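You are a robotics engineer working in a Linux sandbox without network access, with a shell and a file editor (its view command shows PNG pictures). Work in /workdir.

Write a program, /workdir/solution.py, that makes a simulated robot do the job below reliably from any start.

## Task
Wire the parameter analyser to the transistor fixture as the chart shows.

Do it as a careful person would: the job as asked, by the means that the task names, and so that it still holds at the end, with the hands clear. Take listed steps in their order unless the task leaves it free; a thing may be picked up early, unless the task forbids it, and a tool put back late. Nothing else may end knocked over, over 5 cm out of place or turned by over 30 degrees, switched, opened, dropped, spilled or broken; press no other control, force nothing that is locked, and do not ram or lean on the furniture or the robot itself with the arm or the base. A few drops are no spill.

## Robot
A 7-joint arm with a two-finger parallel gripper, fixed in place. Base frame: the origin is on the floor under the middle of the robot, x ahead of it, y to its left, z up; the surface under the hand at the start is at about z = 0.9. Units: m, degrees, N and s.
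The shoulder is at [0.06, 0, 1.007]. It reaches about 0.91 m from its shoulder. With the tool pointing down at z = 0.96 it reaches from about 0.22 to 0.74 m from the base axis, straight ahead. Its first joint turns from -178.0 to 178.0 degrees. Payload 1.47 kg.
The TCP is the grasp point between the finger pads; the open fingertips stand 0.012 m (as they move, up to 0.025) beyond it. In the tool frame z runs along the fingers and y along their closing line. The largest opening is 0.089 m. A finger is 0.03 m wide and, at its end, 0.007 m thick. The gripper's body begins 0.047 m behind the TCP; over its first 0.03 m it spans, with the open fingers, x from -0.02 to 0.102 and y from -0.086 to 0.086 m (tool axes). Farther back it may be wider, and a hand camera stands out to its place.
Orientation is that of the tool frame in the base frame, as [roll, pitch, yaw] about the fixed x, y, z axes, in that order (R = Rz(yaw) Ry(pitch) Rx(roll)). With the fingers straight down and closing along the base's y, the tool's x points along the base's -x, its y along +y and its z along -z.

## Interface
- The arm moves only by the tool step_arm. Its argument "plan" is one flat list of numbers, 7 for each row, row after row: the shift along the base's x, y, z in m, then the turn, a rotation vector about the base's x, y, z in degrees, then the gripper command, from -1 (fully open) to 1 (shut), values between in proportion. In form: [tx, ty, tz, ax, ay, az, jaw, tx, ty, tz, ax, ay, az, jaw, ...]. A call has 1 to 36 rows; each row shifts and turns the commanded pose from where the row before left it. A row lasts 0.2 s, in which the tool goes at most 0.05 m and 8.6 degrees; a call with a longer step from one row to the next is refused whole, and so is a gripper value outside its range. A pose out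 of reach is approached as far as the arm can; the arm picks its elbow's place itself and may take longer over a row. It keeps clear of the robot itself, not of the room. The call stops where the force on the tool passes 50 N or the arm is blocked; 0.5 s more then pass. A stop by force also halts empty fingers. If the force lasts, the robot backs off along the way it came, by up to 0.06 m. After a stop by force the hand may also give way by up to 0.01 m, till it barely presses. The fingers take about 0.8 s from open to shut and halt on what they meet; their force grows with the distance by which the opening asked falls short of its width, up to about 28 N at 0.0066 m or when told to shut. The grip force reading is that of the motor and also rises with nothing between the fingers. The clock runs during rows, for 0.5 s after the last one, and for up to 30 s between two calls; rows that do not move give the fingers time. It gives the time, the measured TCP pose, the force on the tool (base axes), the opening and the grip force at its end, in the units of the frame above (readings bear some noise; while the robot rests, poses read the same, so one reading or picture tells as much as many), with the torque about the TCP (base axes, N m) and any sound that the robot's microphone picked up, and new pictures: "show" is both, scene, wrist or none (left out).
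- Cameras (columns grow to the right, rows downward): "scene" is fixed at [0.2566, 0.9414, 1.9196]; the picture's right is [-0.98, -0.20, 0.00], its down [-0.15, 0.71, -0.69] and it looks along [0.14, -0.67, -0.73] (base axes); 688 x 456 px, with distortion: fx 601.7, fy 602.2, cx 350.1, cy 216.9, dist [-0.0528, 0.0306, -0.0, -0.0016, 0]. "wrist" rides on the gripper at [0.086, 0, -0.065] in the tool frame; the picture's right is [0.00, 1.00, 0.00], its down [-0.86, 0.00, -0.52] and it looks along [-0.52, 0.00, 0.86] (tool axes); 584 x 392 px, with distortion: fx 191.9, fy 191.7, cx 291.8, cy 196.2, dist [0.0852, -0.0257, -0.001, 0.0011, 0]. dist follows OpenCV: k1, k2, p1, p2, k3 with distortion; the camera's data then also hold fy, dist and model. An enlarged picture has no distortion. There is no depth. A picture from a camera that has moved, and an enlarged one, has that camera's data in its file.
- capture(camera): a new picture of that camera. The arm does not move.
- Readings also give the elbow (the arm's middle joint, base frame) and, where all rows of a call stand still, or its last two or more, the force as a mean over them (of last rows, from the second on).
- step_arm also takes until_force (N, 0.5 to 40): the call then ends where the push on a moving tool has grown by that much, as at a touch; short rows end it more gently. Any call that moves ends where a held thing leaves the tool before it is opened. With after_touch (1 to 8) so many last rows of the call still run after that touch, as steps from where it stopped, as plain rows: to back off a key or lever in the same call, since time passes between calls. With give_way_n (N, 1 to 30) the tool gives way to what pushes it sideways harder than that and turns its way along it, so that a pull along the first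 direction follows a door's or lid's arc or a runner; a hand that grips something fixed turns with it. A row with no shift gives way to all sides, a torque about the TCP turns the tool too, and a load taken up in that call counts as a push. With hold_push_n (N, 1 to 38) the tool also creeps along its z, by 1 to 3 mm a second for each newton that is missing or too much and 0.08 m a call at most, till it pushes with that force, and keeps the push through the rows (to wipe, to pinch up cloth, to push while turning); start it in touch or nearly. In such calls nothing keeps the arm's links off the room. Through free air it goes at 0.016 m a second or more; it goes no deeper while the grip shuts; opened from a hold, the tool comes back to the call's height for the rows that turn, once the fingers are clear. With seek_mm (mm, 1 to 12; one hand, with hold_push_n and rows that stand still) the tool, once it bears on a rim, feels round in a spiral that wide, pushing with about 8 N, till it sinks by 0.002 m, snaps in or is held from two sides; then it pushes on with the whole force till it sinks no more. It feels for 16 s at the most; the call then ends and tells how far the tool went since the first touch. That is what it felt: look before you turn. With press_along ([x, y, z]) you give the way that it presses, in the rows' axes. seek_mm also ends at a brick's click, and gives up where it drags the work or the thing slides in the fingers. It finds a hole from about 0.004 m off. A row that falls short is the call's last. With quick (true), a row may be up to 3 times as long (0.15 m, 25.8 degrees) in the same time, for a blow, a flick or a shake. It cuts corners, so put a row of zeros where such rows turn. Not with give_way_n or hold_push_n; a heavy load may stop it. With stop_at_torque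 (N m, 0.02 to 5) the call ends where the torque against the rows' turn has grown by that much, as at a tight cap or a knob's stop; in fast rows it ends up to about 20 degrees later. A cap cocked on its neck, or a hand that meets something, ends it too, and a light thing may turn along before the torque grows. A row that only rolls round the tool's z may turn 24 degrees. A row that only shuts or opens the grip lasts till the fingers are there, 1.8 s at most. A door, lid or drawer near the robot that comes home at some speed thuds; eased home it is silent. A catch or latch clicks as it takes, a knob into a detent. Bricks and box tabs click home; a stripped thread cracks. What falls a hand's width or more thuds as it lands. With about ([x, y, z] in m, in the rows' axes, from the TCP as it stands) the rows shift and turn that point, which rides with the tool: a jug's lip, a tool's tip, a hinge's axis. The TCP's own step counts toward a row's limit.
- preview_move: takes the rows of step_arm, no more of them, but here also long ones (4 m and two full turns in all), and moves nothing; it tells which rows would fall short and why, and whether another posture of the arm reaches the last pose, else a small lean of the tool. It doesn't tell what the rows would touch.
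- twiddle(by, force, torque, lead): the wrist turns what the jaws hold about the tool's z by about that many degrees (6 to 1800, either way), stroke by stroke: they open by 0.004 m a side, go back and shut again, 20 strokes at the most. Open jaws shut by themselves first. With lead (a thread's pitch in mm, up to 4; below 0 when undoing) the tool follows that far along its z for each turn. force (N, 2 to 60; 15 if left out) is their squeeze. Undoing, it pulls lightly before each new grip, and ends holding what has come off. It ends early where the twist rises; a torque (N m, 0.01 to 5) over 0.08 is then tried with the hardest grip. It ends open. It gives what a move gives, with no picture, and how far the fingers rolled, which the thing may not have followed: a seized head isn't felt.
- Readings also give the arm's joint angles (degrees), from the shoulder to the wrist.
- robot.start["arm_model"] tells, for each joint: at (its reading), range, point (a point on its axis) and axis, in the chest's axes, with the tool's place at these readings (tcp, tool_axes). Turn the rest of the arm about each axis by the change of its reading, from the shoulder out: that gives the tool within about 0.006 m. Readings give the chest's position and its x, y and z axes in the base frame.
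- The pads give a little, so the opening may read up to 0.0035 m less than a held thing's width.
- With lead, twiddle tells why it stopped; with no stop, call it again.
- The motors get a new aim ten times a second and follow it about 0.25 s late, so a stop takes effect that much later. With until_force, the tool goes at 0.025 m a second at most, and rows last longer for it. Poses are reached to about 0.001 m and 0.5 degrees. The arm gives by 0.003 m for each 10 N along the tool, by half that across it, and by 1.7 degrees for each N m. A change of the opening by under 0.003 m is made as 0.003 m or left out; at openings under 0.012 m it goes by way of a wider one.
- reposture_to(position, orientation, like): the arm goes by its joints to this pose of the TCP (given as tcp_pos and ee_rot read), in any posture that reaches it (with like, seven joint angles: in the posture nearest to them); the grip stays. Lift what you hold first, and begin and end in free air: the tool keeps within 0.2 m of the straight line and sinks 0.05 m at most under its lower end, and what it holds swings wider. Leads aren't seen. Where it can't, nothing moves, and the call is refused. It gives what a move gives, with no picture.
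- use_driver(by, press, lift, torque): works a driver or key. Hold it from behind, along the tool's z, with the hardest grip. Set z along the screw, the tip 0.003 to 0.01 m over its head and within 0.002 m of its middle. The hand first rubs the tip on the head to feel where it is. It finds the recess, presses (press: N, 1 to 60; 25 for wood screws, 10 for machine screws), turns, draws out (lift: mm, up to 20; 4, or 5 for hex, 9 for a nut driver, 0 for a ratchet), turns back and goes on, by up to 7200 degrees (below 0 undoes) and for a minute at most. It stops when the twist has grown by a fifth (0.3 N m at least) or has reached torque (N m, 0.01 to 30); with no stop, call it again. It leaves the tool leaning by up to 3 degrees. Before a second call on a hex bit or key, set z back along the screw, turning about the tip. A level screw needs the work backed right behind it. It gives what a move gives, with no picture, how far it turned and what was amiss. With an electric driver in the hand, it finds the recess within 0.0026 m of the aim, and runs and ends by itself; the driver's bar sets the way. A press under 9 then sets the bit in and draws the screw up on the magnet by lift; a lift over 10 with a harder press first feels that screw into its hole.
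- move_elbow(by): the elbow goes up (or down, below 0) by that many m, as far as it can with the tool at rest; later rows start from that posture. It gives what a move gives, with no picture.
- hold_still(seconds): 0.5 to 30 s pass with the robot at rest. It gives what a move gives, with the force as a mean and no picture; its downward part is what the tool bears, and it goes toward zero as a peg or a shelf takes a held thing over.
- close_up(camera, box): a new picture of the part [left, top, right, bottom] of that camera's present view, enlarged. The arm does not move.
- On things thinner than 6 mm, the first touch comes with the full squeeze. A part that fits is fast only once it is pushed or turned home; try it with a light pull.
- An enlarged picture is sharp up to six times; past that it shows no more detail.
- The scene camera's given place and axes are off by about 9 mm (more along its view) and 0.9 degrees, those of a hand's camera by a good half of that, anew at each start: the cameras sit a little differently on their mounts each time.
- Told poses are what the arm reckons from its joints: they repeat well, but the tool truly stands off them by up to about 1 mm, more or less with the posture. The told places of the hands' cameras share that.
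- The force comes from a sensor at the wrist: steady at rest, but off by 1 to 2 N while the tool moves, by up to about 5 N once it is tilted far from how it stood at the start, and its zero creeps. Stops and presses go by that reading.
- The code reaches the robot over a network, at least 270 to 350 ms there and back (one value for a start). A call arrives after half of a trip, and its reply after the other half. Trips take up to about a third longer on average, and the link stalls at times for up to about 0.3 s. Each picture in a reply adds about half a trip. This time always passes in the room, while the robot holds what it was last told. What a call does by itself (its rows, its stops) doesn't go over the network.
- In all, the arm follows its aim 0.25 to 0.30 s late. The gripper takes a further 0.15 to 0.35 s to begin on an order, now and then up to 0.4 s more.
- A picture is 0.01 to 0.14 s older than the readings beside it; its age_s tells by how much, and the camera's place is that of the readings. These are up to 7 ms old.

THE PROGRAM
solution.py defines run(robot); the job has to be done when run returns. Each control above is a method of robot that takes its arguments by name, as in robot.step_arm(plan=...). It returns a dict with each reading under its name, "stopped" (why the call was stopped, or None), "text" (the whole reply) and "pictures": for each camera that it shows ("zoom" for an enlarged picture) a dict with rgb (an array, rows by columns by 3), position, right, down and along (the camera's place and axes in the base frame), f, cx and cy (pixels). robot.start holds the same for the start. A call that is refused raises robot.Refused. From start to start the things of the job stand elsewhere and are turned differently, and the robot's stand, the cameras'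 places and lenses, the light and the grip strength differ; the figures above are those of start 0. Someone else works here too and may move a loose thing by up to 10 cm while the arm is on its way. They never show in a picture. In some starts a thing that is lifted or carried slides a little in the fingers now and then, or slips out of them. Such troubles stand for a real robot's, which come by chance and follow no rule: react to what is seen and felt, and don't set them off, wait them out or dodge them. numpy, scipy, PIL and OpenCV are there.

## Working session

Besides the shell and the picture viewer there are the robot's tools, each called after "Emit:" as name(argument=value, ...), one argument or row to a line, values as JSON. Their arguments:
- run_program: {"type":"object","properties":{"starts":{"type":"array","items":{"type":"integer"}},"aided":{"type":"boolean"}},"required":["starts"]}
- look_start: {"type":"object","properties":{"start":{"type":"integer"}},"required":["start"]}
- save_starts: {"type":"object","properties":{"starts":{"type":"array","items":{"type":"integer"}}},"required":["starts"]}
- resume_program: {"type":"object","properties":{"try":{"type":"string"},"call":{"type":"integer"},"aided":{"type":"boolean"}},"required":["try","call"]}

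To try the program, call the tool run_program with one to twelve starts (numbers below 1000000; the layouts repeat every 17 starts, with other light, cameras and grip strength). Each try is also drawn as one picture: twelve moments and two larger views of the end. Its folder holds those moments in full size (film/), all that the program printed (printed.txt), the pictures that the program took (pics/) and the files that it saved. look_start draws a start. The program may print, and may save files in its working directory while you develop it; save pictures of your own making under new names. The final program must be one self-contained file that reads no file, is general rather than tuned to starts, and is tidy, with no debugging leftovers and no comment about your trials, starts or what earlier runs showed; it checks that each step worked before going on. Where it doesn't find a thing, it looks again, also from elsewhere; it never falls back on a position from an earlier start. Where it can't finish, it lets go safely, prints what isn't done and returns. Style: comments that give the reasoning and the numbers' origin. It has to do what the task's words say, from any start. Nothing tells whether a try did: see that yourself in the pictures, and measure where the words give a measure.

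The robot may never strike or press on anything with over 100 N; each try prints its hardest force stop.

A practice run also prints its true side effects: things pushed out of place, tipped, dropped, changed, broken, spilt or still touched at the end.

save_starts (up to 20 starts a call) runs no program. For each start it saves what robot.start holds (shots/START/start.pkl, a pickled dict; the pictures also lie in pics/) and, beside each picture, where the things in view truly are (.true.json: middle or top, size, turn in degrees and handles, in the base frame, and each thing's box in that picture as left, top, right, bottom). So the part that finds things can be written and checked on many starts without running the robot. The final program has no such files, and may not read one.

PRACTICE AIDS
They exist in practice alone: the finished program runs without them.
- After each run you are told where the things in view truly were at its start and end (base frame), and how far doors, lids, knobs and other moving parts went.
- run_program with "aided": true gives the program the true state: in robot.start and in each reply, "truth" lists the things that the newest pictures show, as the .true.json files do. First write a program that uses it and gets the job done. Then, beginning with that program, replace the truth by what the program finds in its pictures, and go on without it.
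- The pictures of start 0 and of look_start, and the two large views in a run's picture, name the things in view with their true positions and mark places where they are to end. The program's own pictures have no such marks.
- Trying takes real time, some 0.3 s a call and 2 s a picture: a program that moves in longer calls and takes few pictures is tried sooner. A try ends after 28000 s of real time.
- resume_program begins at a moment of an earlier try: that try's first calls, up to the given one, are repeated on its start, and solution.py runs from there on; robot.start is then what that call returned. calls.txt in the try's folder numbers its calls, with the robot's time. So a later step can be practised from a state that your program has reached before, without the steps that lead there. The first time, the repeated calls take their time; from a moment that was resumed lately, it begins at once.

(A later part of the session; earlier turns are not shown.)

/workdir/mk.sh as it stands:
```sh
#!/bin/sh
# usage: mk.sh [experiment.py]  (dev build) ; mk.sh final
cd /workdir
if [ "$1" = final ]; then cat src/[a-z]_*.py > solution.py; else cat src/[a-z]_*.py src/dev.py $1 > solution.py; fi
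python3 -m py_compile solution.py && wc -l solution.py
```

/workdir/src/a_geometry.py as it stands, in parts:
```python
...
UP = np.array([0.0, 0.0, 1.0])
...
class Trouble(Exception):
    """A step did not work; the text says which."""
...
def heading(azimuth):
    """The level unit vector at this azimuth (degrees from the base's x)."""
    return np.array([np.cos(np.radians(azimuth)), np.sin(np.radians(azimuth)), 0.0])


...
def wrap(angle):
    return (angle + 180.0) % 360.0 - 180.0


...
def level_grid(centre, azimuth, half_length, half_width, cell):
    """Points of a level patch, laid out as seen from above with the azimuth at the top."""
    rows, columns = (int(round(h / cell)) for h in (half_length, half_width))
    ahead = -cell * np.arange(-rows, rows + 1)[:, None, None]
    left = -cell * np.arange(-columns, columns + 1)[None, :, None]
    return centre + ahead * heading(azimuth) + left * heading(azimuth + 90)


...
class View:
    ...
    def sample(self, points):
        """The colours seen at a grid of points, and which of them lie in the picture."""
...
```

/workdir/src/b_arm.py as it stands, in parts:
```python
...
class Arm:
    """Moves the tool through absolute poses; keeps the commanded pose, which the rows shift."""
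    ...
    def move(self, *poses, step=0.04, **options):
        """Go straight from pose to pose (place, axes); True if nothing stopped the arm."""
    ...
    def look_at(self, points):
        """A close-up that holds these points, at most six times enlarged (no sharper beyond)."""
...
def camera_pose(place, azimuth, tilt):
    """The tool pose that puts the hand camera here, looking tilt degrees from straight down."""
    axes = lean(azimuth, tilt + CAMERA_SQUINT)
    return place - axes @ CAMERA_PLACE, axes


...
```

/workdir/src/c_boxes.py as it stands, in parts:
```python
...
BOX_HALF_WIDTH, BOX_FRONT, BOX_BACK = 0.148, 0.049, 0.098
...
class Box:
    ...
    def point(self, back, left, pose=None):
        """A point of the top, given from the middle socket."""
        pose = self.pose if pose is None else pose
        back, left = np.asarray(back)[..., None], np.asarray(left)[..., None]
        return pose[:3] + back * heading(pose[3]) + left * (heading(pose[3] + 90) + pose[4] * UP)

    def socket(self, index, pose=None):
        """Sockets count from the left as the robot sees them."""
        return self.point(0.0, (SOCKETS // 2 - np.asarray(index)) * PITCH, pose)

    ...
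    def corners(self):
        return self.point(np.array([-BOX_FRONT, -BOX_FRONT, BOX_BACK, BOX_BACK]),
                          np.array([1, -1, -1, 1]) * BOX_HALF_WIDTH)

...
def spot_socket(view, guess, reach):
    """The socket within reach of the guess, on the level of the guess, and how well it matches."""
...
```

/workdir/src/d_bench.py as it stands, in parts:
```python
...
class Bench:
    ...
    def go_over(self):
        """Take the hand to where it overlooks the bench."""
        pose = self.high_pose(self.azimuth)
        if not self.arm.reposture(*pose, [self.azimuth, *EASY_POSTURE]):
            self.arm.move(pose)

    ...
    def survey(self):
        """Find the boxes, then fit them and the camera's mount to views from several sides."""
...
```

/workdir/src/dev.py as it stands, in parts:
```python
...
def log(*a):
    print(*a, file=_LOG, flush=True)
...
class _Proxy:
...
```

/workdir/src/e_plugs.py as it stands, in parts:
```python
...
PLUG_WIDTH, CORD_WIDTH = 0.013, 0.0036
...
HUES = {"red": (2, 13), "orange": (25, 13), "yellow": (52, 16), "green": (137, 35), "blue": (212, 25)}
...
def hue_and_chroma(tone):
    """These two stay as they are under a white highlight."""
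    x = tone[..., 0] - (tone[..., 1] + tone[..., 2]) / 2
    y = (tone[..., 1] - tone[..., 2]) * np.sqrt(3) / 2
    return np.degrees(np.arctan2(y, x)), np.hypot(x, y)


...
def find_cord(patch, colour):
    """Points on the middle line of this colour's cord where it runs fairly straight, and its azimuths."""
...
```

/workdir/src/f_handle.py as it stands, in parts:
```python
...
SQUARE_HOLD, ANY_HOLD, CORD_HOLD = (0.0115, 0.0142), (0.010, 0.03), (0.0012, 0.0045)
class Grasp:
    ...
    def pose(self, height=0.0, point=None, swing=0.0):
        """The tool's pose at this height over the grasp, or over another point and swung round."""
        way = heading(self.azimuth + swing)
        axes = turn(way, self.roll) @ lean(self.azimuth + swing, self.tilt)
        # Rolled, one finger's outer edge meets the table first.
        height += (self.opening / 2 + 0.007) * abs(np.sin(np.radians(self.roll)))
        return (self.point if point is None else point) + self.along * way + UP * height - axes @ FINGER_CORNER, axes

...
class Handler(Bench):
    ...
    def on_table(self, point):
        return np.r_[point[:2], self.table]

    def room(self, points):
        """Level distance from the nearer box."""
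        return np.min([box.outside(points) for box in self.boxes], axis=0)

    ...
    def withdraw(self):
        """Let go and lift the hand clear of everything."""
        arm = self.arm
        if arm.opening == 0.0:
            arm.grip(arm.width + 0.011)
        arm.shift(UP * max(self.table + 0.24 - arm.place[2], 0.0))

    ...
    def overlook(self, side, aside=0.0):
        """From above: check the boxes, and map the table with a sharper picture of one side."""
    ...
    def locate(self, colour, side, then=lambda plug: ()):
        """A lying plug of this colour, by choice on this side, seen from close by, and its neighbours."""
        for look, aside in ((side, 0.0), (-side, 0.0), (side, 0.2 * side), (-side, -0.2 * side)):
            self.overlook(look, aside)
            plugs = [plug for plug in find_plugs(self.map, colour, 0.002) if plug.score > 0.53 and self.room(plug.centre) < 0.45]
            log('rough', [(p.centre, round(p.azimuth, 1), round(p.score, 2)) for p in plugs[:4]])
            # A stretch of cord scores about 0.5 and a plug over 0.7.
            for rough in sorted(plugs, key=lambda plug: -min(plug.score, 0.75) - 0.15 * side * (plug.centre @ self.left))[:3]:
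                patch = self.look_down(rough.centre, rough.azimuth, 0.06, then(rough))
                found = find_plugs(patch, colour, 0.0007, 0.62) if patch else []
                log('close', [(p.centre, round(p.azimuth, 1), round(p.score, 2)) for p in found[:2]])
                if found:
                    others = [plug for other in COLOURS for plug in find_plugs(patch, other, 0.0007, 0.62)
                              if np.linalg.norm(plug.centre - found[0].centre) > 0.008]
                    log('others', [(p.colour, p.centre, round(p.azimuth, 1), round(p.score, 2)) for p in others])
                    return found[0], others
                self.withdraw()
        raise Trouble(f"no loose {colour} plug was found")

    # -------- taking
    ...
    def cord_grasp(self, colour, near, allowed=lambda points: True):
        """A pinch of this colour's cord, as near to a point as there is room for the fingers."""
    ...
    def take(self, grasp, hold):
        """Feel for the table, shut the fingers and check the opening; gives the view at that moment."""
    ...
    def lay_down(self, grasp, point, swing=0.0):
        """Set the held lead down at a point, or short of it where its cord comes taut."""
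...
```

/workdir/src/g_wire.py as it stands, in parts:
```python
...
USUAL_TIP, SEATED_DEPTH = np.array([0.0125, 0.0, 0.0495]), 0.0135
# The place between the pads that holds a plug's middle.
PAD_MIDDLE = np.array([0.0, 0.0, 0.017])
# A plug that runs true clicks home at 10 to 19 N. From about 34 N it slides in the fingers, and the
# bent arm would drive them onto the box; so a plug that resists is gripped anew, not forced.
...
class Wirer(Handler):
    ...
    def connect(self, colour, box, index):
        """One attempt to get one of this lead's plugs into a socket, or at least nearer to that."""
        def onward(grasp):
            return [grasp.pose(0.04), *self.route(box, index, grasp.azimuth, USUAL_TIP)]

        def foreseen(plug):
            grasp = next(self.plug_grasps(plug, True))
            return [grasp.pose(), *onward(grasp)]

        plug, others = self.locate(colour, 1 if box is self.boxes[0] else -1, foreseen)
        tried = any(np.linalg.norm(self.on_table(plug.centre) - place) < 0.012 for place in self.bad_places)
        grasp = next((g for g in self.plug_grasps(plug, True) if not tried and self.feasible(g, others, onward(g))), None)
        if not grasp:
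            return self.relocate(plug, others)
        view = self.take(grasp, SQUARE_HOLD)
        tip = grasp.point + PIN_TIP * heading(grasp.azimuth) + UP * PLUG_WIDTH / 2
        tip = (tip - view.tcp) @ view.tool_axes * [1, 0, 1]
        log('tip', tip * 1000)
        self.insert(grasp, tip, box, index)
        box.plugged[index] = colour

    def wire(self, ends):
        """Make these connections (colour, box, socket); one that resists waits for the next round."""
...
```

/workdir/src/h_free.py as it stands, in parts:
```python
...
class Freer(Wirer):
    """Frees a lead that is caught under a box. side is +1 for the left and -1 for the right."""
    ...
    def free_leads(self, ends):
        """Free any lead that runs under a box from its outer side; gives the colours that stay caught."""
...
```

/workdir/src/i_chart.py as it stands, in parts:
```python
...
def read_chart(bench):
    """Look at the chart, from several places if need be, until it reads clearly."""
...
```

View /workdir/v/a.png

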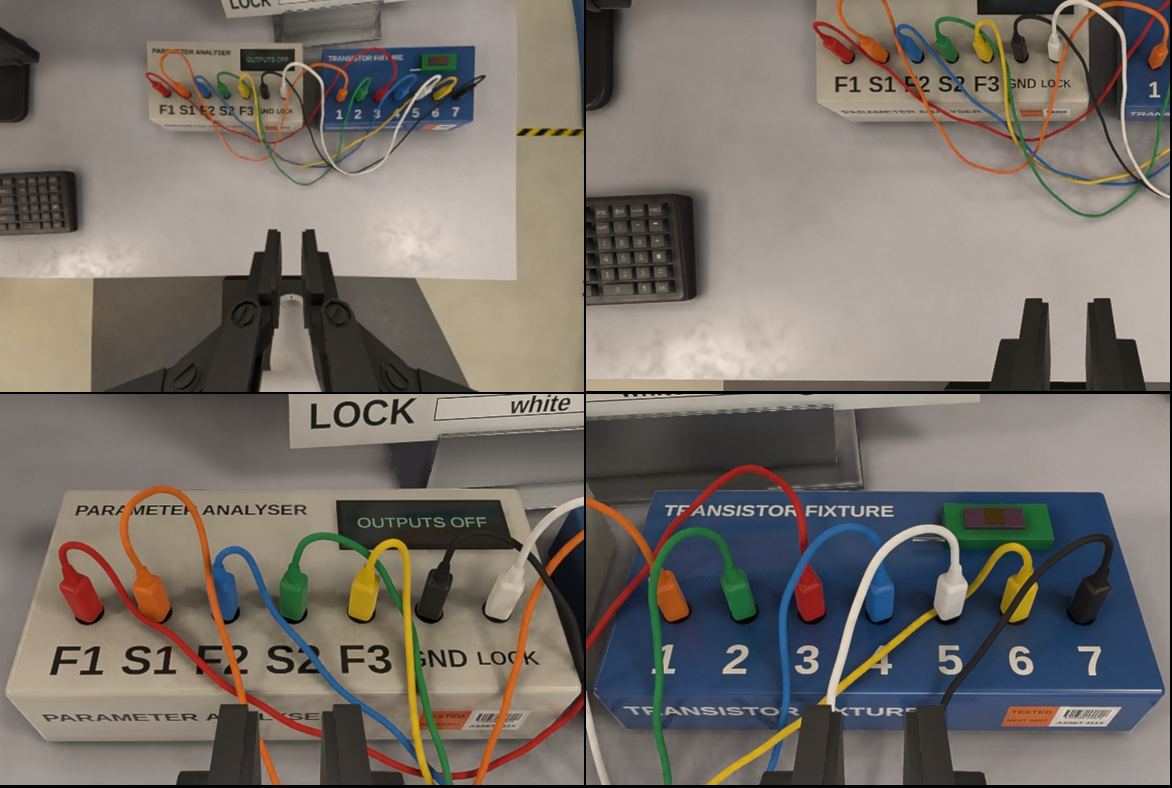

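```bash
cd /workdir && python3 - <<'EOF'
p='src/g_wire.py'; s=open(p).read()
s=s.replace('''# The place between the pads that holds a plug's middle.
PAD_MIDDLE = np.array([0.0, 0.0, 0.017])
''','')
s=s.replace('''        plug, others = self.locate(colour, 1 if box is self.boxes[0] else -1, foreseen)
''','''        plug, others = self.locate(colour, 1 if box is self.boxes[0] else -1, foreseen)
        if not plug:
            return self.haul(colour)
''')
s=s.rstrip('\n')+'''

    def stands(self, view, box, index, colour):
        """Whether a view from the front shows a plug of this colour upright in a socket."""
        ahead, left = heading(box.azimuth), heading(box.azimuth + 90)
        face = (box.socket(index) - ahead * PLUG_WIDTH / 2 + UP * np.linspace(0.003, 0.026, 24)[:, None, None]
                + left * np.linspace(-0.004, 0.004, 9)[:, None])
        table = level_grid(self.on_table(box.point(-BOX_FRONT - 0.01, 0.0)), box.azimuth, 0.004, BOX_HALF_WIDTH, 0.004)
        tone = view.sample(face)[0] / np.median(view.sample(table)[0], axis=(0, 1))
        hue, chroma = hue_and_chroma(tone)
        coloured = chroma > 0.3 * tone.max(-1).clip(0.45)
        if colour in HUES:
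            right = coloured & (np.abs(wrap(hue - HUES[colour][0])) < HUES[colour][1])
        else:
            right = ~coloured & ((tone.mean(-1) < 0.55) if colour == "black" else (tone.mean(-1) > 0.9))
        bare = spot_socket(view, box.socket(index), 0.002)[1]
        log('stands', box.name, index, colour, round(right.mean(), 2), round(bare, 2), np.median(tone, axis=(0, 1)))
        # A box's top can pass for white or blue, but then its socket shows too.
        return right.mean() > 0.4 and bare < 0.7

    def inspect(self, box):
        """The sockets in which the plug is no longer seen; cords may hide one, so look from three sides."""
        doubtful = dict(box.plugged)
        self.go_over()
        for aside in (0.0, 0.1, -0.1):
            if doubtful:
                self.arm.move(camera_pose(box.point(-0.22, aside) + UP * 0.24, box.azimuth, 28))
                view = self.arm.look_at(np.vstack([box.corners(), self.on_table(box.point(-BOX_FRONT - 0.02, 0.0))]))
                doubtful = {index: colour for index, colour in doubtful.items() if not self.stands(view, box, index, colour)}
        return list(doubtful)


'''
open(p,'w').write(s)
p='src/f_handle.py'; s=open(p).read()
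s=s.replace('''        """A lying plug of this colour, by choice on this side, seen from close by, and its neighbours."""''','''        """A lying plug of this colour (or None), by choice on this side, seen from close by, and its neighbours."""''')
s=s.replace('''        raise Trouble(f"no loose {colour} plug was found")
''','''        return None, []
''')
s=s.rstrip('\n')+'''

    def haul(self, colour):
        """Draw a lead into the open by its cord, when its plug lies on a box or hangs off the table."""
        points = find_cord(self.map, colour)[0]
        middle = self.on_table(sum(box.point(-BOX_FRONT - 0.16, 0.0) for box in self.boxes) / 2)
        points = points[(self.room(points) > 0.03) & (np.linalg.norm(points - middle, axis=1) < 0.4)]
        if not len(points):
            raise Trouble(f"the {colour} lead was not found")
        grasp = self.cord_grasp(colour, points[np.argmin(np.linalg.norm(points - middle, axis=1))])
        self.take(grasp, CORD_HOLD)
        # Lifting the bight takes up the cord from both sides; it stops where a seated end holds.
        self.arm.move(grasp.pose(0.3, middle), step=0.005, until_force=5)
        self.lay_down(grasp, middle)


'''
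open(p,'w').write(s)
EOF
cat > src/j_main.py <<'EOF'
# ---------------------------------------------------------------- the job

def wire_as_charted(worker):
    """Do the job; gives the connections (colour, box, socket) that are still open."""
    worker.survey()
    analyser, fixture = worker.boxes
    chart = read_chart(worker)
    log('CHART', chart)
    # The cords hang toward the other box, so each box is filled from that side and no cord crosses a bare socket.
    ends = ([(colour, fixture, socket) for colour, _, socket in sorted(chart, key=lambda row: row[2])]
            + [(colour, analyser, socket) for colour, socket, _ in sorted(chart, key=lambda row: -row[1])])
    caught = worker.free_leads(ends)
    for _ in range(3):
        worker.wire([end for end in ends if end[0] not in caught])
        worker.overlook(1)
        lost = [(box, index) for box in worker.boxes for index in worker.inspect(box)]
        for box, index in lost:
            del box.plugged[index]
        if not lost:
            break
    return [(colour, box, index) for colour, box, index in ends if index not in box.plugged]


def run(robot):
    worker = Freer(Arm(robot))
    try:
        missing = [f"the {colour} lead is not in the {box.name}'s socket {index + 1} from the left"
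                   for colour, box, index in wire_as_charted(worker)]
    except (Trouble, robot.Refused) as trouble:
        missing = [f"the wiring is unfinished, because {trouble}"]
    worker.withdraw()
    worker.go_over()
    print("Not done: " + "; ".join(missing) if missing else "All seven leads are wired as the chart shows.")
EOF
cat > e_main.py <<'EOF'
import traceback
_run=run
_fl=Freer.free_leads
def _free(self,ends):
    for box in self.boxes:
        box.plugged={i:c for c,b,i in ends if b is box}
        self.inspect(box); box.plugged={}
    log('bare inspection done')
    return _fl(self,ends)
Freer.free_leads=_free
def run(robot):
    try: _run(_Proxy(robot))
    except Exception: log(traceback.format_exc()); print('EXC')
EOF
./mk.sh e_main.py
```

```text
1607 solution.py
```

Emit:
run_program(
  starts=[17,27,28,31,21,22,24,25,26,29,30,32],
)

```text
start 17: the program ran to its end; ended at 1800 s after 966 calls; force stops 0; side effects: none; picture: runs/032_start17/film.png
truly, at the start (base frame, m): red lead middle [0.335, -0.083, 0.902]; red plug middle [0.328, 0.249, 0.906], turned 1.0 degrees; red plug middle [0.341, -0.415, 0.906], turned -179.0 degrees; orange lead middle [0.477, -0.117, 0.902]; orange plug middle [0.453, 0.214, 0.906], turned 4.0 degrees; orange plug middle [0.498, -0.449, 0.906], turned -176.0 degrees; blue lead middle [0.288, -0.068, 0.902]; blue plug middle [0.29, 0.264, 0.906], turned -1.0 degrees; blue plug middle [0.283, -0.4, 0.906], turned 179.0 degrees; green lead middle [0.396, 0.072, 0.903]; green plug middle [0.355, 0.392, 0.906], turned -11.0 degrees; green plug middle [0.422, -0.252, 0.906], turned -174.0 degrees; yellow lead middle [0.56, 0.053, 0.903]; yellow plug middle [0.582, 0.384,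 0.906], turned -3.0 degrees; yellow plug middle [0.546, -0.277, 0.906], turned -178.0 degrees; black lead middle [0.384, -0.002, 0.902]
truly, at the end (base frame, m): red lead middle [0.524, -0.026, 0.97]; red plug middle [0.496, 0.172, 0.983], turned 102.0 degrees; red plug middle [0.64, -0.185, 0.969], turned 120.0 degrees; orange lead middle [0.576, 0.002, 0.99]; orange plug middle [0.517, 0.14, 0.983], turned 101.0 degrees; orange plug middle [0.631, -0.109, 0.968], turned 116.0 degrees; blue lead middle [0.539, -0.037, 0.959]; blue plug middle [0.538, 0.108, 0.983], turned 100.0 degrees; blue plug middle [0.644, -0.222, 0.969], turned 119.0 degrees; green lead middle [0.513, -0.014, 0.957]; green plug middle [0.558, 0.076, 0.983], turned 101.0 degrees; green plug middle [0.635, -0.147, 0.968], turned 121.0 degrees; yellow lead middle [0.564, -0.071, 0.957]; yellow plug middle [0.578, 0.045, 0.983], turned 104.0 degrees; yellow plug middle [0.652, -0.298, 0.968], turned 150.0 degrees; black lead middle [0.585, -0.126, 0.97]
Not done: the black lead is not in the analyser's socket 6 from the left

start 27: the program ran to its end; ended at 69 s after 46 calls; force stops 0; side effects: none; picture: runs/032_start27/film.png
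truly, at the start (base frame, m): red lead middle [0.317, 0.044, 0.903]; red plug middle [0.28, 0.374, 0.906], turned 6.0 degrees; red plug middle [0.351, -0.286, 0.906], turned -176.0 degrees; orange lead middle [0.435, -0.097, 0.902]; orange plug middle [0.441, 0.234, 0.906], turned -1.0 degrees; orange plug middle [0.425, -0.429, 0.906], turned 179.0 degrees; blue lead middle [0.331, -0.005, 0.902]; blue plug middle [0.342, 0.315, 0.906], turned 4.0 degrees; blue plug middle [0.307, -0.322, 0.906], turned -172.0 degrees; green lead middle [0.408, 0.008, 0.903]; green plug middle [0.406, 0.339, 0.906], turned 2.0 degrees; green plug middle [0.373, -0.322, 0.907], turned 168.0 degrees; yellow lead middle [0.597, -0.082, 0.902]; yellow plug middle [0.541, 0.245, 0.906], turned 10.0 degrees; yellow plug middle [0.656, -0.409, 0.907], turned -170.0 degrees; black lead middle [0.384, -0.097, 0.902]
truly, at the end (base frame, m): red lead middle [0.317, 0.044, 0.903]; red plug middle [0.28, 0.374, 0.906], turned 6.0 degrees; red plug middle [0.351, -0.286, 0.906], turned -176.0 degrees; orange lead middle [0.435, -0.097, 0.902]; orange plug middle [0.441, 0.234, 0.906], turned -1.0 degrees; orange plug middle [0.425, -0.429, 0.906], turned 179.0 degrees; blue lead middle [0.331, -0.005, 0.902]; blue plug middle [0.342, 0.315, 0.906], turned 4.0 degrees; blue plug middle [0.307, -0.322, 0.906], turned -172.0 degrees; green lead middle [0.408, 0.008, 0.903]; green plug middle [0.406, 0.339, 0.906], turned 2.0 degrees; green plug middle [0.373, -0.322, 0.907], turned 168.0 degrees; yellow lead middle [0.597, -0.082, 0.902]; yellow plug middle [0.541, 0.245, 0.906], turned 10.0 degrees; yellow plug middle [0.656, -0.409, 0.907], turned -170.0 degrees; black lead middle [0.384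, -0.097, 0.902]
Not done: the wiring is unfinished, because the chart could not be read

start 28: the program ran to its end; ended at 1479 s after 866 calls; force stops 0; side effects: none; picture: runs/032_start28/film.png
truly, at the start (base frame, m): red lead middle [0.374, 0.103, 0.902]; red plug middle [0.386, 0.435, 0.906], turned -2.0 degrees; red plug middle [0.363, -0.229, 0.906], turned 178.0 degrees; orange lead middle [0.499, -0.031, 0.902]; orange plug middle [0.494, 0.298, 0.906], turned -7.0 degrees; orange plug middle [0.503, -0.363, 0.906], turned -179.0 degrees; blue lead middle [0.332, 0.026, 0.902]; blue plug middle [0.329, 0.358, 0.906], turned 0.0 degrees; blue plug middle [0.332, -0.306, 0.906], turned -180.0 degrees; green lead middle [0.489, 0.059, 0.904]; green plug middle [0.477, 0.387, 0.906], turned 0.0 degrees; green plug middle [0.477, -0.269, 0.906], turned 180.0 degrees; yellow lead middle [0.631, -0.056, 0.902]; yellow plug middle [0.597, 0.274, 0.906], turned 6.0 degrees; yellow plug middle [0.668, -0.386, 0.906], turned -174.0 degrees; black lead middle [0.481, 0.111, 0.904]
truly, at the end (base frame, m): red lead middle [0.615, 0.099, 0.97]; red plug middle [0.675, 0.294, 0.983], turned 70.0 degrees; red plug middle [0.677, -0.106, 0.968], turned 116.0 degrees; orange lead middle [0.612, 0.107, 0.964]; orange plug middle [0.675, 0.256, 0.984], turned 69.0 degrees; orange plug middle [0.672, -0.03, 0.968], turned 119.0 degrees; blue lead middle [0.648, 0.061, 0.988]; blue plug middle [0.675, 0.218, 0.984], turned 70.0 degrees; blue plug middle [0.679, -0.144, 0.969], turned 120.0 degrees; green lead middle [0.635, 0.072, 0.985]; green plug middle [0.675, 0.18, 0.983], turned 159.0 degrees; green plug middle [0.674, -0.068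, 0.969], turned 116.0 degrees; yellow lead middle [0.634, -0.015, 0.967]; yellow plug middle [0.675, 0.142, 0.983], turned 68.0 degrees; yellow plug middle [0.684, -0.219, 0.968], turned 117.0 degrees; black lead middle [0.64, -0.026, 0.973]
All seven leads are wired as the chart shows.

start 31: the program ran to its end; ended at 2290 s after 1190 calls; force stops 0; side effects: none; picture: runs/032_start31/film.png
truly, at the start (base frame, m): red lead middle [0.38, 0.039, 0.902]; red plug middle [0.384, 0.371, 0.906], turned -1.0 degrees; red plug middle [0.376, -0.293, 0.906], turned 179.0 degrees; orange lead middle [0.501, -0.05, 0.902]; orange plug middle [0.517, 0.281, 0.906], turned -4.0 degrees; orange plug middle [0.483, -0.382, 0.906], turned 177.0 degrees; blue lead middle [0.347, -0.003, 0.902]; blue plug middle [0.346, 0.329, 0.906], turned 0.0 degrees; blue plug middle [0.344, -0.335, 0.906], turned 180.0 degrees; green lead middle [0.487, 0.116, 0.902]; green plug middle [0.521, 0.447, 0.906], turned -4.0 degrees; green plug middle [0.453, -0.214, 0.906], turned 174.0 degrees; yellow lead middle [0.65, -0.013, 0.902]; yellow plug middle [0.596, 0.314, 0.906], turned 10.0 degrees; yellow plug middle [0.706, -0.34, 0.908], turned -171.0 degrees; black lead middle [0.464, 0.044, 0.902]
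truly, at the end (base frame, m): red lead middle [0.607, 0.089, 0.97]; red plug middle [0.675, 0.294, 0.983], turned 68.0 degrees; red plug middle [0.677, -0.106, 0.968], turned 118.0 degrees; orange lead middle [0.622, 0.074, 0.965]; orange plug middle [0.675, 0.256, 0.983], turned -24.0 degrees; orange plug middle [0.673, -0.03, 0.968], turned 109.0 degrees; blue lead middle [0.61, 0.013, 0.959]; blue plug middle [0.675, 0.218, 0.983], turned 67.0 degrees; blue plug middle [0.678, -0.144, 0.969], turned 121.0 degrees; green lead middle [0.598, 0.064, 0.959]; green plug middle [0.675, 0.18, 0.984], turned 68.0 degrees; green plug middle [0.675, -0.068, 0.968], turned 118.0 degrees; yellow lead middle [0.547, -0.074, 0.935]; yellow plug middle [0.444, -0.149, 0.909], turned 102.0 degrees; yellow plug middle [0.682, -0.22, 0.968], turned 122.0 degrees; black lead middle [0.608, -0.068, 0.961]
Not done: the yellow lead is not in the analyser's socket 5 from the left

start 21: the program ran to its end; ended at 2197 s after 1106 calls; force stops 0; side effects: none; picture: runs/032_start21/film.png
truly, at the start (base frame, m): red lead middle [0.411, 0.132, 0.902]; red plug middle [0.429, 0.464, 0.906], turned -1.0 degrees; red plug middle [0.391, -0.199, 0.906], turned 178.0 degrees; orange lead middle [0.546, 0.149, 0.903]; orange plug middle [0.573, 0.478, 0.906], turned -6.0 degrees; orange plug middle [0.503, -0.178, 0.906], turned 173.0 degrees; blue lead middle [0.344, 0.029, 0.902]; blue plug middle [0.322, 0.357, 0.906], turned 5.0 degrees; blue plug middle [0.372, -0.294, 0.906], turned 170.0 degrees; green lead middle [0.528, -0.016, 0.902]; green plug middle [0.522, 0.315, 0.906], turned 1.0 degrees; green plug middle [0.534, -0.348, 0.906], turned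 -179.0 degrees; yellow lead middle [0.598, 0.155, 0.902]; yellow plug middle [0.632, 0.485, 0.906], turned -5.0 degrees; yellow plug middle [0.57, -0.175, 0.906], turned 174.0 degrees; black lead middle [0.374, 0.042, 0.903]
truly, at the end (base frame, m): red lead middle [0.573, 0.102, 0.966]; red plug middle [0.583, 0.293, 0.983], turned 93.0 degrees; red plug middle [0.67, -0.081, 0.968], turned 115.0 degrees; orange lead middle [0.571, 0.166, 0.964]; orange plug middle [0.598, 0.258, 0.983], turned 91.0 degrees; orange plug middle [0.668, -0.004, 0.968], turned 119.0 degrees; blue lead middle [0.584, 0.067, 0.968]; blue plug middle [0.613, 0.223, 0.983], turned 91.0 degrees; blue plug middle [0.671, -0.118, 0.968], turned 113.0 degrees; green lead middle [0.563, 0.03, 0.946]; green plug middle [0.629, 0.189, 0.983], turned -178.0 degrees; green plug middle [0.669, -0.043, 0.968], turned 120.0 degrees; yellow lead middle [0.608, 0.047, 0.961]; yellow plug middle [0.644, 0.154, 0.983], turned 93.0 degrees; yellow plug middle [0.672, -0.194, 0.969], turned 176.0 degrees; black lead middle [0.588, -0.04, 0.963]
All seven leads are wired as the chart shows.

start 22: the program ran to its end; ended at 1126 s after 637 calls; force stops 0; side effects: none; picture: runs/032_start22/film.png
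truly, at the start (base frame, m): red lead middle [0.329, 0.01, 0.903]; red plug middle [0.327, 0.339, 0.906], turned 3.0 degrees; red plug middle [0.323, -0.317, 0.906], turned 179.0 degrees; orange lead middle [0.384, 0.127, 0.903]; orange plug middle [0.318, 0.452, 0.906], turned 11.0 degrees; orange plug middle [0.445, -0.198, 0.906], turned -168.0 degrees; blue lead middle [0.335, 0.111, 0.903]; blue plug middle [0.387, 0.438, 0.906], turned -8.0 degrees; blue plug middle [0.292, -0.218, 0.906], turned 172.0 degrees; green lead middle [0.423, -0.054, 0.902]; green plug middle [0.425, 0.278, 0.906], turned -1.0 degrees; green plug middle [0.422, -0.385, 0.906], turned 180.0 degrees; yellow lead middle [0.522, -0.043, 0.904]; yellow plug middle [0.525, 0.287, 0.906], turned -11.0 degrees; yellow plug middle [0.534, -0.375, 0.906], turned -179.0 degrees; black lead middle [0.384, 0.103, 0.903]
truly, at the end (base frame, m): red lead middle [0.576, 0.093, 0.974]; red plug middle [0.625, 0.294, 0.984], turned 70.0 degrees; red plug middle [0.623, -0.128, 0.968], turned 115.0 degrees; orange lead middle [0.585, 0.161, 0.977]; orange plug middle [0.625, 0.256, 0.983], turned 69.0 degrees; orange plug middle [0.619, -0.052, 0.969], turned 112.0 degrees; blue lead middle [0.573, 0.058, 0.967]; blue plug middle [0.625, 0.218, 0.983], turned 68.0 degrees; blue plug middle [0.625, -0.166, 0.969], turned 115.0 degrees; green lead middle [0.661, 0.039, 1.001]; green plug middle [0.625, 0.18, 0.983], turned 69.0 degrees; green plug middle [0.621, -0.09, 0.968], turned 111.0 degrees; yellow lead middle [0.61, -0.051, 1.005]; yellow plug middle [0.625, 0.142, 0.983], turned 66.0 degrees; yellow plug middle [0.63, -0.242, 0.968], turned 114.0 degrees; black lead middle [0.578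, -0.074, 0.966]
All seven leads are wired as the chart shows.

start 24: the program ran to its end; ended at 938 s after 556 calls; force stops 0; side effects: none; picture: runs/032_start24/film.png
truly, at the start (base frame, m): red lead middle [0.401, -0.018, 0.902]; red plug middle [0.408, 0.314, 0.906], turned -1.0 degrees; red plug middle [0.395, -0.35, 0.906], turned 179.0 degrees; orange lead middle [0.476, -0.001, 0.905]; orange plug middle [0.494, 0.32, 0.906], turned -23.0 degrees; orange plug middle [0.462, -0.327, 0.906], turned -179.0 degrees; blue lead middle [0.354, 0.055, 0.903]; blue plug middle [0.364, 0.386, 0.909], turned 6.0 degrees; blue plug middle [0.341, -0.276, 0.906], turned 178.0 degrees; green lead middle [0.495, 0.104, 0.903]; green plug middle [0.512, 0.433, 0.906], turned 1.0 degrees; green plug middle [0.488, -0.226, 0.906], turned -179.0 degrees; yellow lead middle [0.58, 0.066, 0.902]; yellow plug middle [0.576, 0.398, 0.906], turned 1.0 degrees; yellow plug middle [0.587, -0.266, 0.906], turned -179.0 degrees; black lead middle [0.354, 0.128, 0.903]
truly, at the end (base frame, m): red lead middle [0.63, 0.141, 0.977]; red plug middle [0.675, 0.344, 0.983], turned 70.0 degrees; red plug middle [0.671, -0.08, 0.968], turned 112.0 degrees; orange lead middle [0.652, 0.129, 0.966]; orange plug middle [0.675, 0.306, 0.983], turned 68.0 degrees; orange plug middle [0.67, -0.004, 0.969], turned 104.0 degrees; blue lead middle [0.624, 0.108, 0.968]; blue plug middle [0.675, 0.268, 0.983], turned 69.0 degrees; blue plug middle [0.672, -0.118, 0.968], turned 111.0 degrees; green lead middle [0.618, 0.135, 0.961]; green plug middle [0.675, 0.23, 0.983], turned 68.0 degrees; green plug middle [0.671, -0.042, 0.969], turned 113.0 degrees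; yellow lead middle [0.623, 0.027, 0.963]; yellow plug middle [0.675, 0.192, 0.984], turned 68.0 degrees; yellow plug middle [0.673, -0.194, 0.968], turned 113.0 degrees; black lead middle [0.626, -0.029, 0.968]
All seven leads are wired as the chart shows.

start 25: the program ran to its end; ended at 3828 s after 1952 calls; force stops 0; side effects: none; picture: runs/032_start25/film.png
truly, at the start (base frame, m): red lead middle [0.415, 0.163, 0.902]; red plug middle [0.455, 0.493, 0.906], turned -8.0 degrees; red plug middle [0.386, -0.167, 0.906], turned 173.0 degrees; orange lead middle [0.487, 0.0, 0.902]; orange plug middle [0.51, 0.317, 0.906], turned -31.0 degrees; orange plug middle [0.474, -0.328, 0.906], turned 176.0 degrees; blue lead middle [0.374, -0.015, 0.902]; blue plug middle [0.398, 0.315, 0.906], turned -4.0 degrees; blue plug middle [0.351, -0.345, 0.906], turned 177.0 degrees; green lead middle [0.495, 0.168, 0.903]; green plug middle [0.55, 0.495, 0.906], turned -8.0 degrees; green plug middle [0.452, -0.159, 0.906], turned 171.0 degrees; yellow lead middle [0.591, 0.017, 0.902]; yellow plug middle [0.588, 0.349, 0.906], turned 1.0 degrees; yellow plug middle [0.596, -0.315, 0.906], turned -179.0 degrees; black lead middle [0.343, 0.129, 0.902]
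truly, at the end (base frame, m): red lead middle [0.616, 0.136, 0.967]; red plug middle [0.675, 0.344, 0.983], turned 66.0 degrees; red plug middle [0.676, -0.077, 0.968], turned 113.0 degrees; orange lead middle [0.64, 0.133, 0.966]; orange plug middle [0.675, 0.306, 0.983], turned 62.0 degrees; orange plug middle [0.681, -0.001, 0.968], turned 105.0 degrees; blue lead middle [0.589, 0.162, 0.938]; blue plug middle [0.529, 0.417, 0.906], turned -37.0 degrees; blue plug middle [0.674, -0.115, 0.968], turned 109.0 degrees; green lead middle [0.612, 0.131, 0.962]; green plug middle [0.675, 0.23, 0.983], turned 62.0 degrees; green plug middle [0.679, -0.039, 0.969], turned 114.0 degrees; yellow lead middle [0.609, 0.005, 0.956]; yellow plug middle [0.675, 0.192, 0.983], turned 57.0 degrees; yellow plug middle [0.67, -0.191, 0.968], turned 113.0 degrees; black lead middle [0.617, -0.012, 0.965]
Not done: the black lead is not in the analyser's socket 6 from the left; the blue lead is not in the analyser's socket 3 from the left

start 26: the program ran to its end; ended at 1370 s after 740 calls; force stops 0; side effects: none; picture: runs/032_start26/film.png
truly, at the start (base frame, m): red lead middle [0.404, -0.11, 0.903]; red plug middle [0.39, 0.217, 0.906], turned -7.0 degrees; red plug middle [0.415, -0.438, 0.906], turned -169.0 degrees; orange lead middle [0.469, 0.076, 0.902]; orange plug middle [0.468, 0.408, 0.906], turned 0.0 degrees; orange plug middle [0.468, -0.256, 0.906], turned 180.0 degrees; blue lead middle [0.285, -0.101, 0.902]; blue plug middle [0.282, 0.231, 0.906], turned 0.0 degrees; blue plug middle [0.286, -0.433, 0.906], turned -180.0 degrees; green lead middle [0.383, -0.004, 0.904]; green plug middle [0.334, 0.324, 0.906], turned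 9.0 degrees; green plug middle [0.429, -0.333, 0.906], turned -175.0 degrees; yellow lead middle [0.538, 0.015, 0.902]; yellow plug middle [0.541, 0.347, 0.906], turned 0.0 degrees; yellow plug middle [0.538, -0.317, 0.906], turned 180.0 degrees; black lead middle [0.397, 0.022, 0.902]
truly, at the end (base frame, m): red lead middle [0.567, 0.042, 0.981]; red plug middle [0.625, 0.244, 0.983], turned 70.0 degrees; red plug middle [0.625, -0.172, 0.969], turned 113.0 degrees; orange lead middle [0.558, 0.081, 0.964]; orange plug middle [0.625, 0.206, 0.984], turned 70.0 degrees; orange plug middle [0.625, -0.096, 0.968], turned 112.0 degrees; blue lead middle [0.562, -0.01, 0.974]; blue plug middle [0.625, 0.168, 0.983], turned 69.0 degrees; blue plug middle [0.625, -0.21, 0.968], turned 110.0 degrees; green lead middle [0.55, 0.038, 0.968]; green plug middle [0.625, 0.13, 0.984], turned 68.0 degrees; green plug middle [0.625, -0.134, 0.968], turned 110.0 degrees; yellow lead middle [0.588, -0.076, 0.976]; yellow plug middle [0.625, 0.092, 0.983], turned 69.0 degrees; yellow plug middle [0.625, -0.286, 0.968], turned 113.0 degrees; black lead middle [0.58, -0.113, 0.969]
Not done: the black lead is not in the analyser's socket 6 from the left

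start 29: the program ran to its end; ended at 5241 s after 3088 calls; force stops 0; side effects: none; picture: runs/032_start29/film.png
truly, at the start (base frame, m): red lead middle [0.286, 0.089, 0.902]; red plug middle [0.302, 0.42, 0.906], turned 0.0 degrees; red plug middle [0.273, -0.242, 0.906], turned 178.0 degrees; orange lead middle [0.446, 0.013, 0.903]; orange plug middle [0.456, 0.338, 0.906], turned 11.0 degrees; orange plug middle [0.447, -0.313, 0.906], turned 177.0 degrees; blue lead middle [0.28, 0.07, 0.903]; blue plug middle [0.27, 0.398, 0.906], turned -11.0 degrees; blue plug middle [0.303, -0.26, 0.906], turned -177.0 degrees; green lead middle [0.379, 0.112, 0.902]; green plug middle [0.349, 0.44, 0.906], turned 12.0 degrees; green plug middle [0.397, -0.219, 0.906], turned -176.0 degrees; yellow lead middle [0.512, 0.101, 0.902]; yellow plug middle [0.505, 0.433, 0.906], turned 1.0 degrees; yellow plug middle [0.521, -0.231, 0.906], turned -179.0 degrees; black lead middle [0.369, -0.064, 0.902]
truly, at the end (base frame, m): red lead middle [0.479, 0.067, 0.933]; red plug middle [0.439, 0.255, 0.911], turned -119.0 degrees; red plug middle [0.615, -0.098, 0.968], turned 123.0 degrees; orange lead middle [0.544, 0.147, 0.959]; orange plug middle [0.625, 0.256, 0.983], turned 67.0 degrees; orange plug middle [0.614, -0.022, 0.968], turned 125.0 degrees; blue lead middle [0.536, 0.082, 0.958]; blue plug middle [0.625, 0.218, 0.983], turned -39.0 degrees; blue plug middle [0.615, -0.136, 0.969], turned 110.0 degrees; green lead middle [0.533, 0.1, 0.948]; green plug middle [0.625, 0.18, 0.983], turned 53.0 degrees; green plug middle [0.615, -0.06, 0.968], turned 127.0 degrees; yellow lead middle [0.564, -0.013, 0.964]; yellow plug middle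 [0.625, 0.142, 0.983], turned 40.0 degrees; yellow plug middle [0.616, -0.212, 0.968], turned 134.0 degrees; black lead middle [0.553, -0.07, 0.969]
Not done: the black lead is not in the analyser's socket 6 from the left; the red lead is not in the analyser's socket 1 from the left

start 30: the program ran to its end; ended at 2095 s after 1171 calls; force stops 0; side effects: none; picture: runs/032_start30/film.png
truly, at the start (base frame, m): red lead middle [0.343, -0.062, 0.902]; red plug middle [0.332, 0.27, 0.906], turned 2.0 degrees; red plug middle [0.355, -0.394, 0.906], turned -178.0 degrees; orange lead middle [0.405, 0.095, 0.902]; orange plug middle [0.363, 0.424, 0.906], turned 7.0 degrees; orange plug middle [0.45, -0.233, 0.906], turned -178.0 degrees; blue lead middle [0.296, -0.004, 0.902]; blue plug middle [0.273, 0.327, 0.906], turned 4.0 degrees; blue plug middle [0.316, -0.335, 0.906], turned -176.0 degrees; green lead middle [0.441, 0.016, 0.904]; green plug middle [0.464, 0.339, 0.906], turned -4.0 degrees; green plug middle [0.418, -0.303, 0.906], turned -172.0 degrees; yellow lead middle [0.542, -0.03, 0.902]; yellow plug middle [0.536, 0.301, 0.906], turned 1.0 degrees; yellow plug middle [0.551, -0.362, 0.906], turned -179.0 degrees; black lead middle [0.457, -0.029, 0.903]
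truly, at the end (base frame, m): red lead middle [0.57, 0.088, 0.973]; red plug middle [0.625, 0.294, 0.984], turned 70.0 degrees; red plug middle [0.625, -0.122, 0.968], turned 111.0 degrees; orange lead middle [0.554, 0.109, 0.958]; orange plug middle [0.625, 0.256, 0.983], turned 70.0 degrees; orange plug middle [0.625, -0.046, 0.968], turned 115.0 degrees; blue lead middle [0.572, 0.049, 0.975]; blue plug middle [0.625, 0.218, 0.983], turned 69.0 degrees; blue plug middle [0.625, -0.16, 0.969], turned 109.0 degrees; green lead middle [0.571, 0.0, 0.975]; green plug middle [0.625, 0.18, 0.984], turned -112.0 degrees; green plug middle [0.624, -0.084, 0.968], turned 121.0 degrees; yellow lead middle [0.588, -0.03, 0.977]; yellow plug middle [0.625, 0.142, 0.983], turned 67.0 degrees; yellow plug middle [0.625, -0.236, 0.968], turned 112.0 degrees; black lead middle [0.6, -0.096, 0.979]
Not done: the black lead is not in the analyser's socket 6 from the left

start 32: the program ran to its end; ended at 3810 s after 2124 calls; force stops 0; side effects: none; picture: runs/032_start32/film.png
truly, at the start (base frame, m): red lead middle [0.379, -0.091, 0.902]; red plug middle [0.384, 0.241, 0.906], turned -1.0 degrees; red plug middle [0.374, -0.423, 0.906], turned 179.0 degrees; orange lead middle [0.501, -0.151, 0.902]; orange plug middle [0.517, 0.181, 0.906], turned -4.0 degrees; orange plug middle [0.472, -0.48, 0.906], turned 174.0 degrees; blue lead middle [0.442, -0.002, 0.902]; blue plug middle [0.415, 0.327, 0.906], turned 8.0 degrees; blue plug middle [0.399, -0.325, 0.907], turned 157.0 degrees; green lead middle [0.497, -0.072, 0.903]; green plug middle [0.491, 0.26, 0.906], turned 0.0 degrees; green plug middle [0.5, -0.402, 0.906], turned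 168.0 degrees; yellow lead middle [0.587, -0.105, 0.902]; yellow plug middle [0.593, 0.227, 0.906], turned -1.0 degrees; yellow plug middle [0.584, -0.437, 0.906], turned 179.0 degrees; black lead middle [0.411, -0.123, 0.902]
truly, at the end (base frame, m): red lead middle [0.625, -0.017, 0.971]; red plug middle [0.675, 0.194, 0.984], turned 69.0 degrees; red plug middle [0.702, -0.197, 0.968], turned 99.0 degrees; orange lead middle [0.683, -0.019, 0.973]; orange plug middle [0.675, 0.156, 0.984], turned 68.0 degrees; orange plug middle [0.762, -0.143, 0.962], turned 105.0 degrees; blue lead middle [0.619, -0.049, 0.962]; blue plug middle [0.675, 0.118, 0.983], turned 68.0 degrees; blue plug middle [0.693, -0.234, 0.968], turned 99.0 degrees; green lead middle [0.629, -0.029, 0.966]; green plug middle [0.675, 0.08, 0.983], turned 67.0 degrees; green plug middle [0.712, -0.16, 0.968], turned 99.0 degrees; yellow lead middle [0.648, -0.091, 0.967]; yellow plug middle [0.675, 0.042, 0.984], turned 69.0 degrees; yellow plug middle [0.674, -0.307, 0.968], turned 103.0 degrees; black lead middle [0.671, -0.148, 0.982]
Not done: the orange lead is not in the fixture's socket 1 from the left; the black lead is not in the fixture's socket 7 from the left
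```

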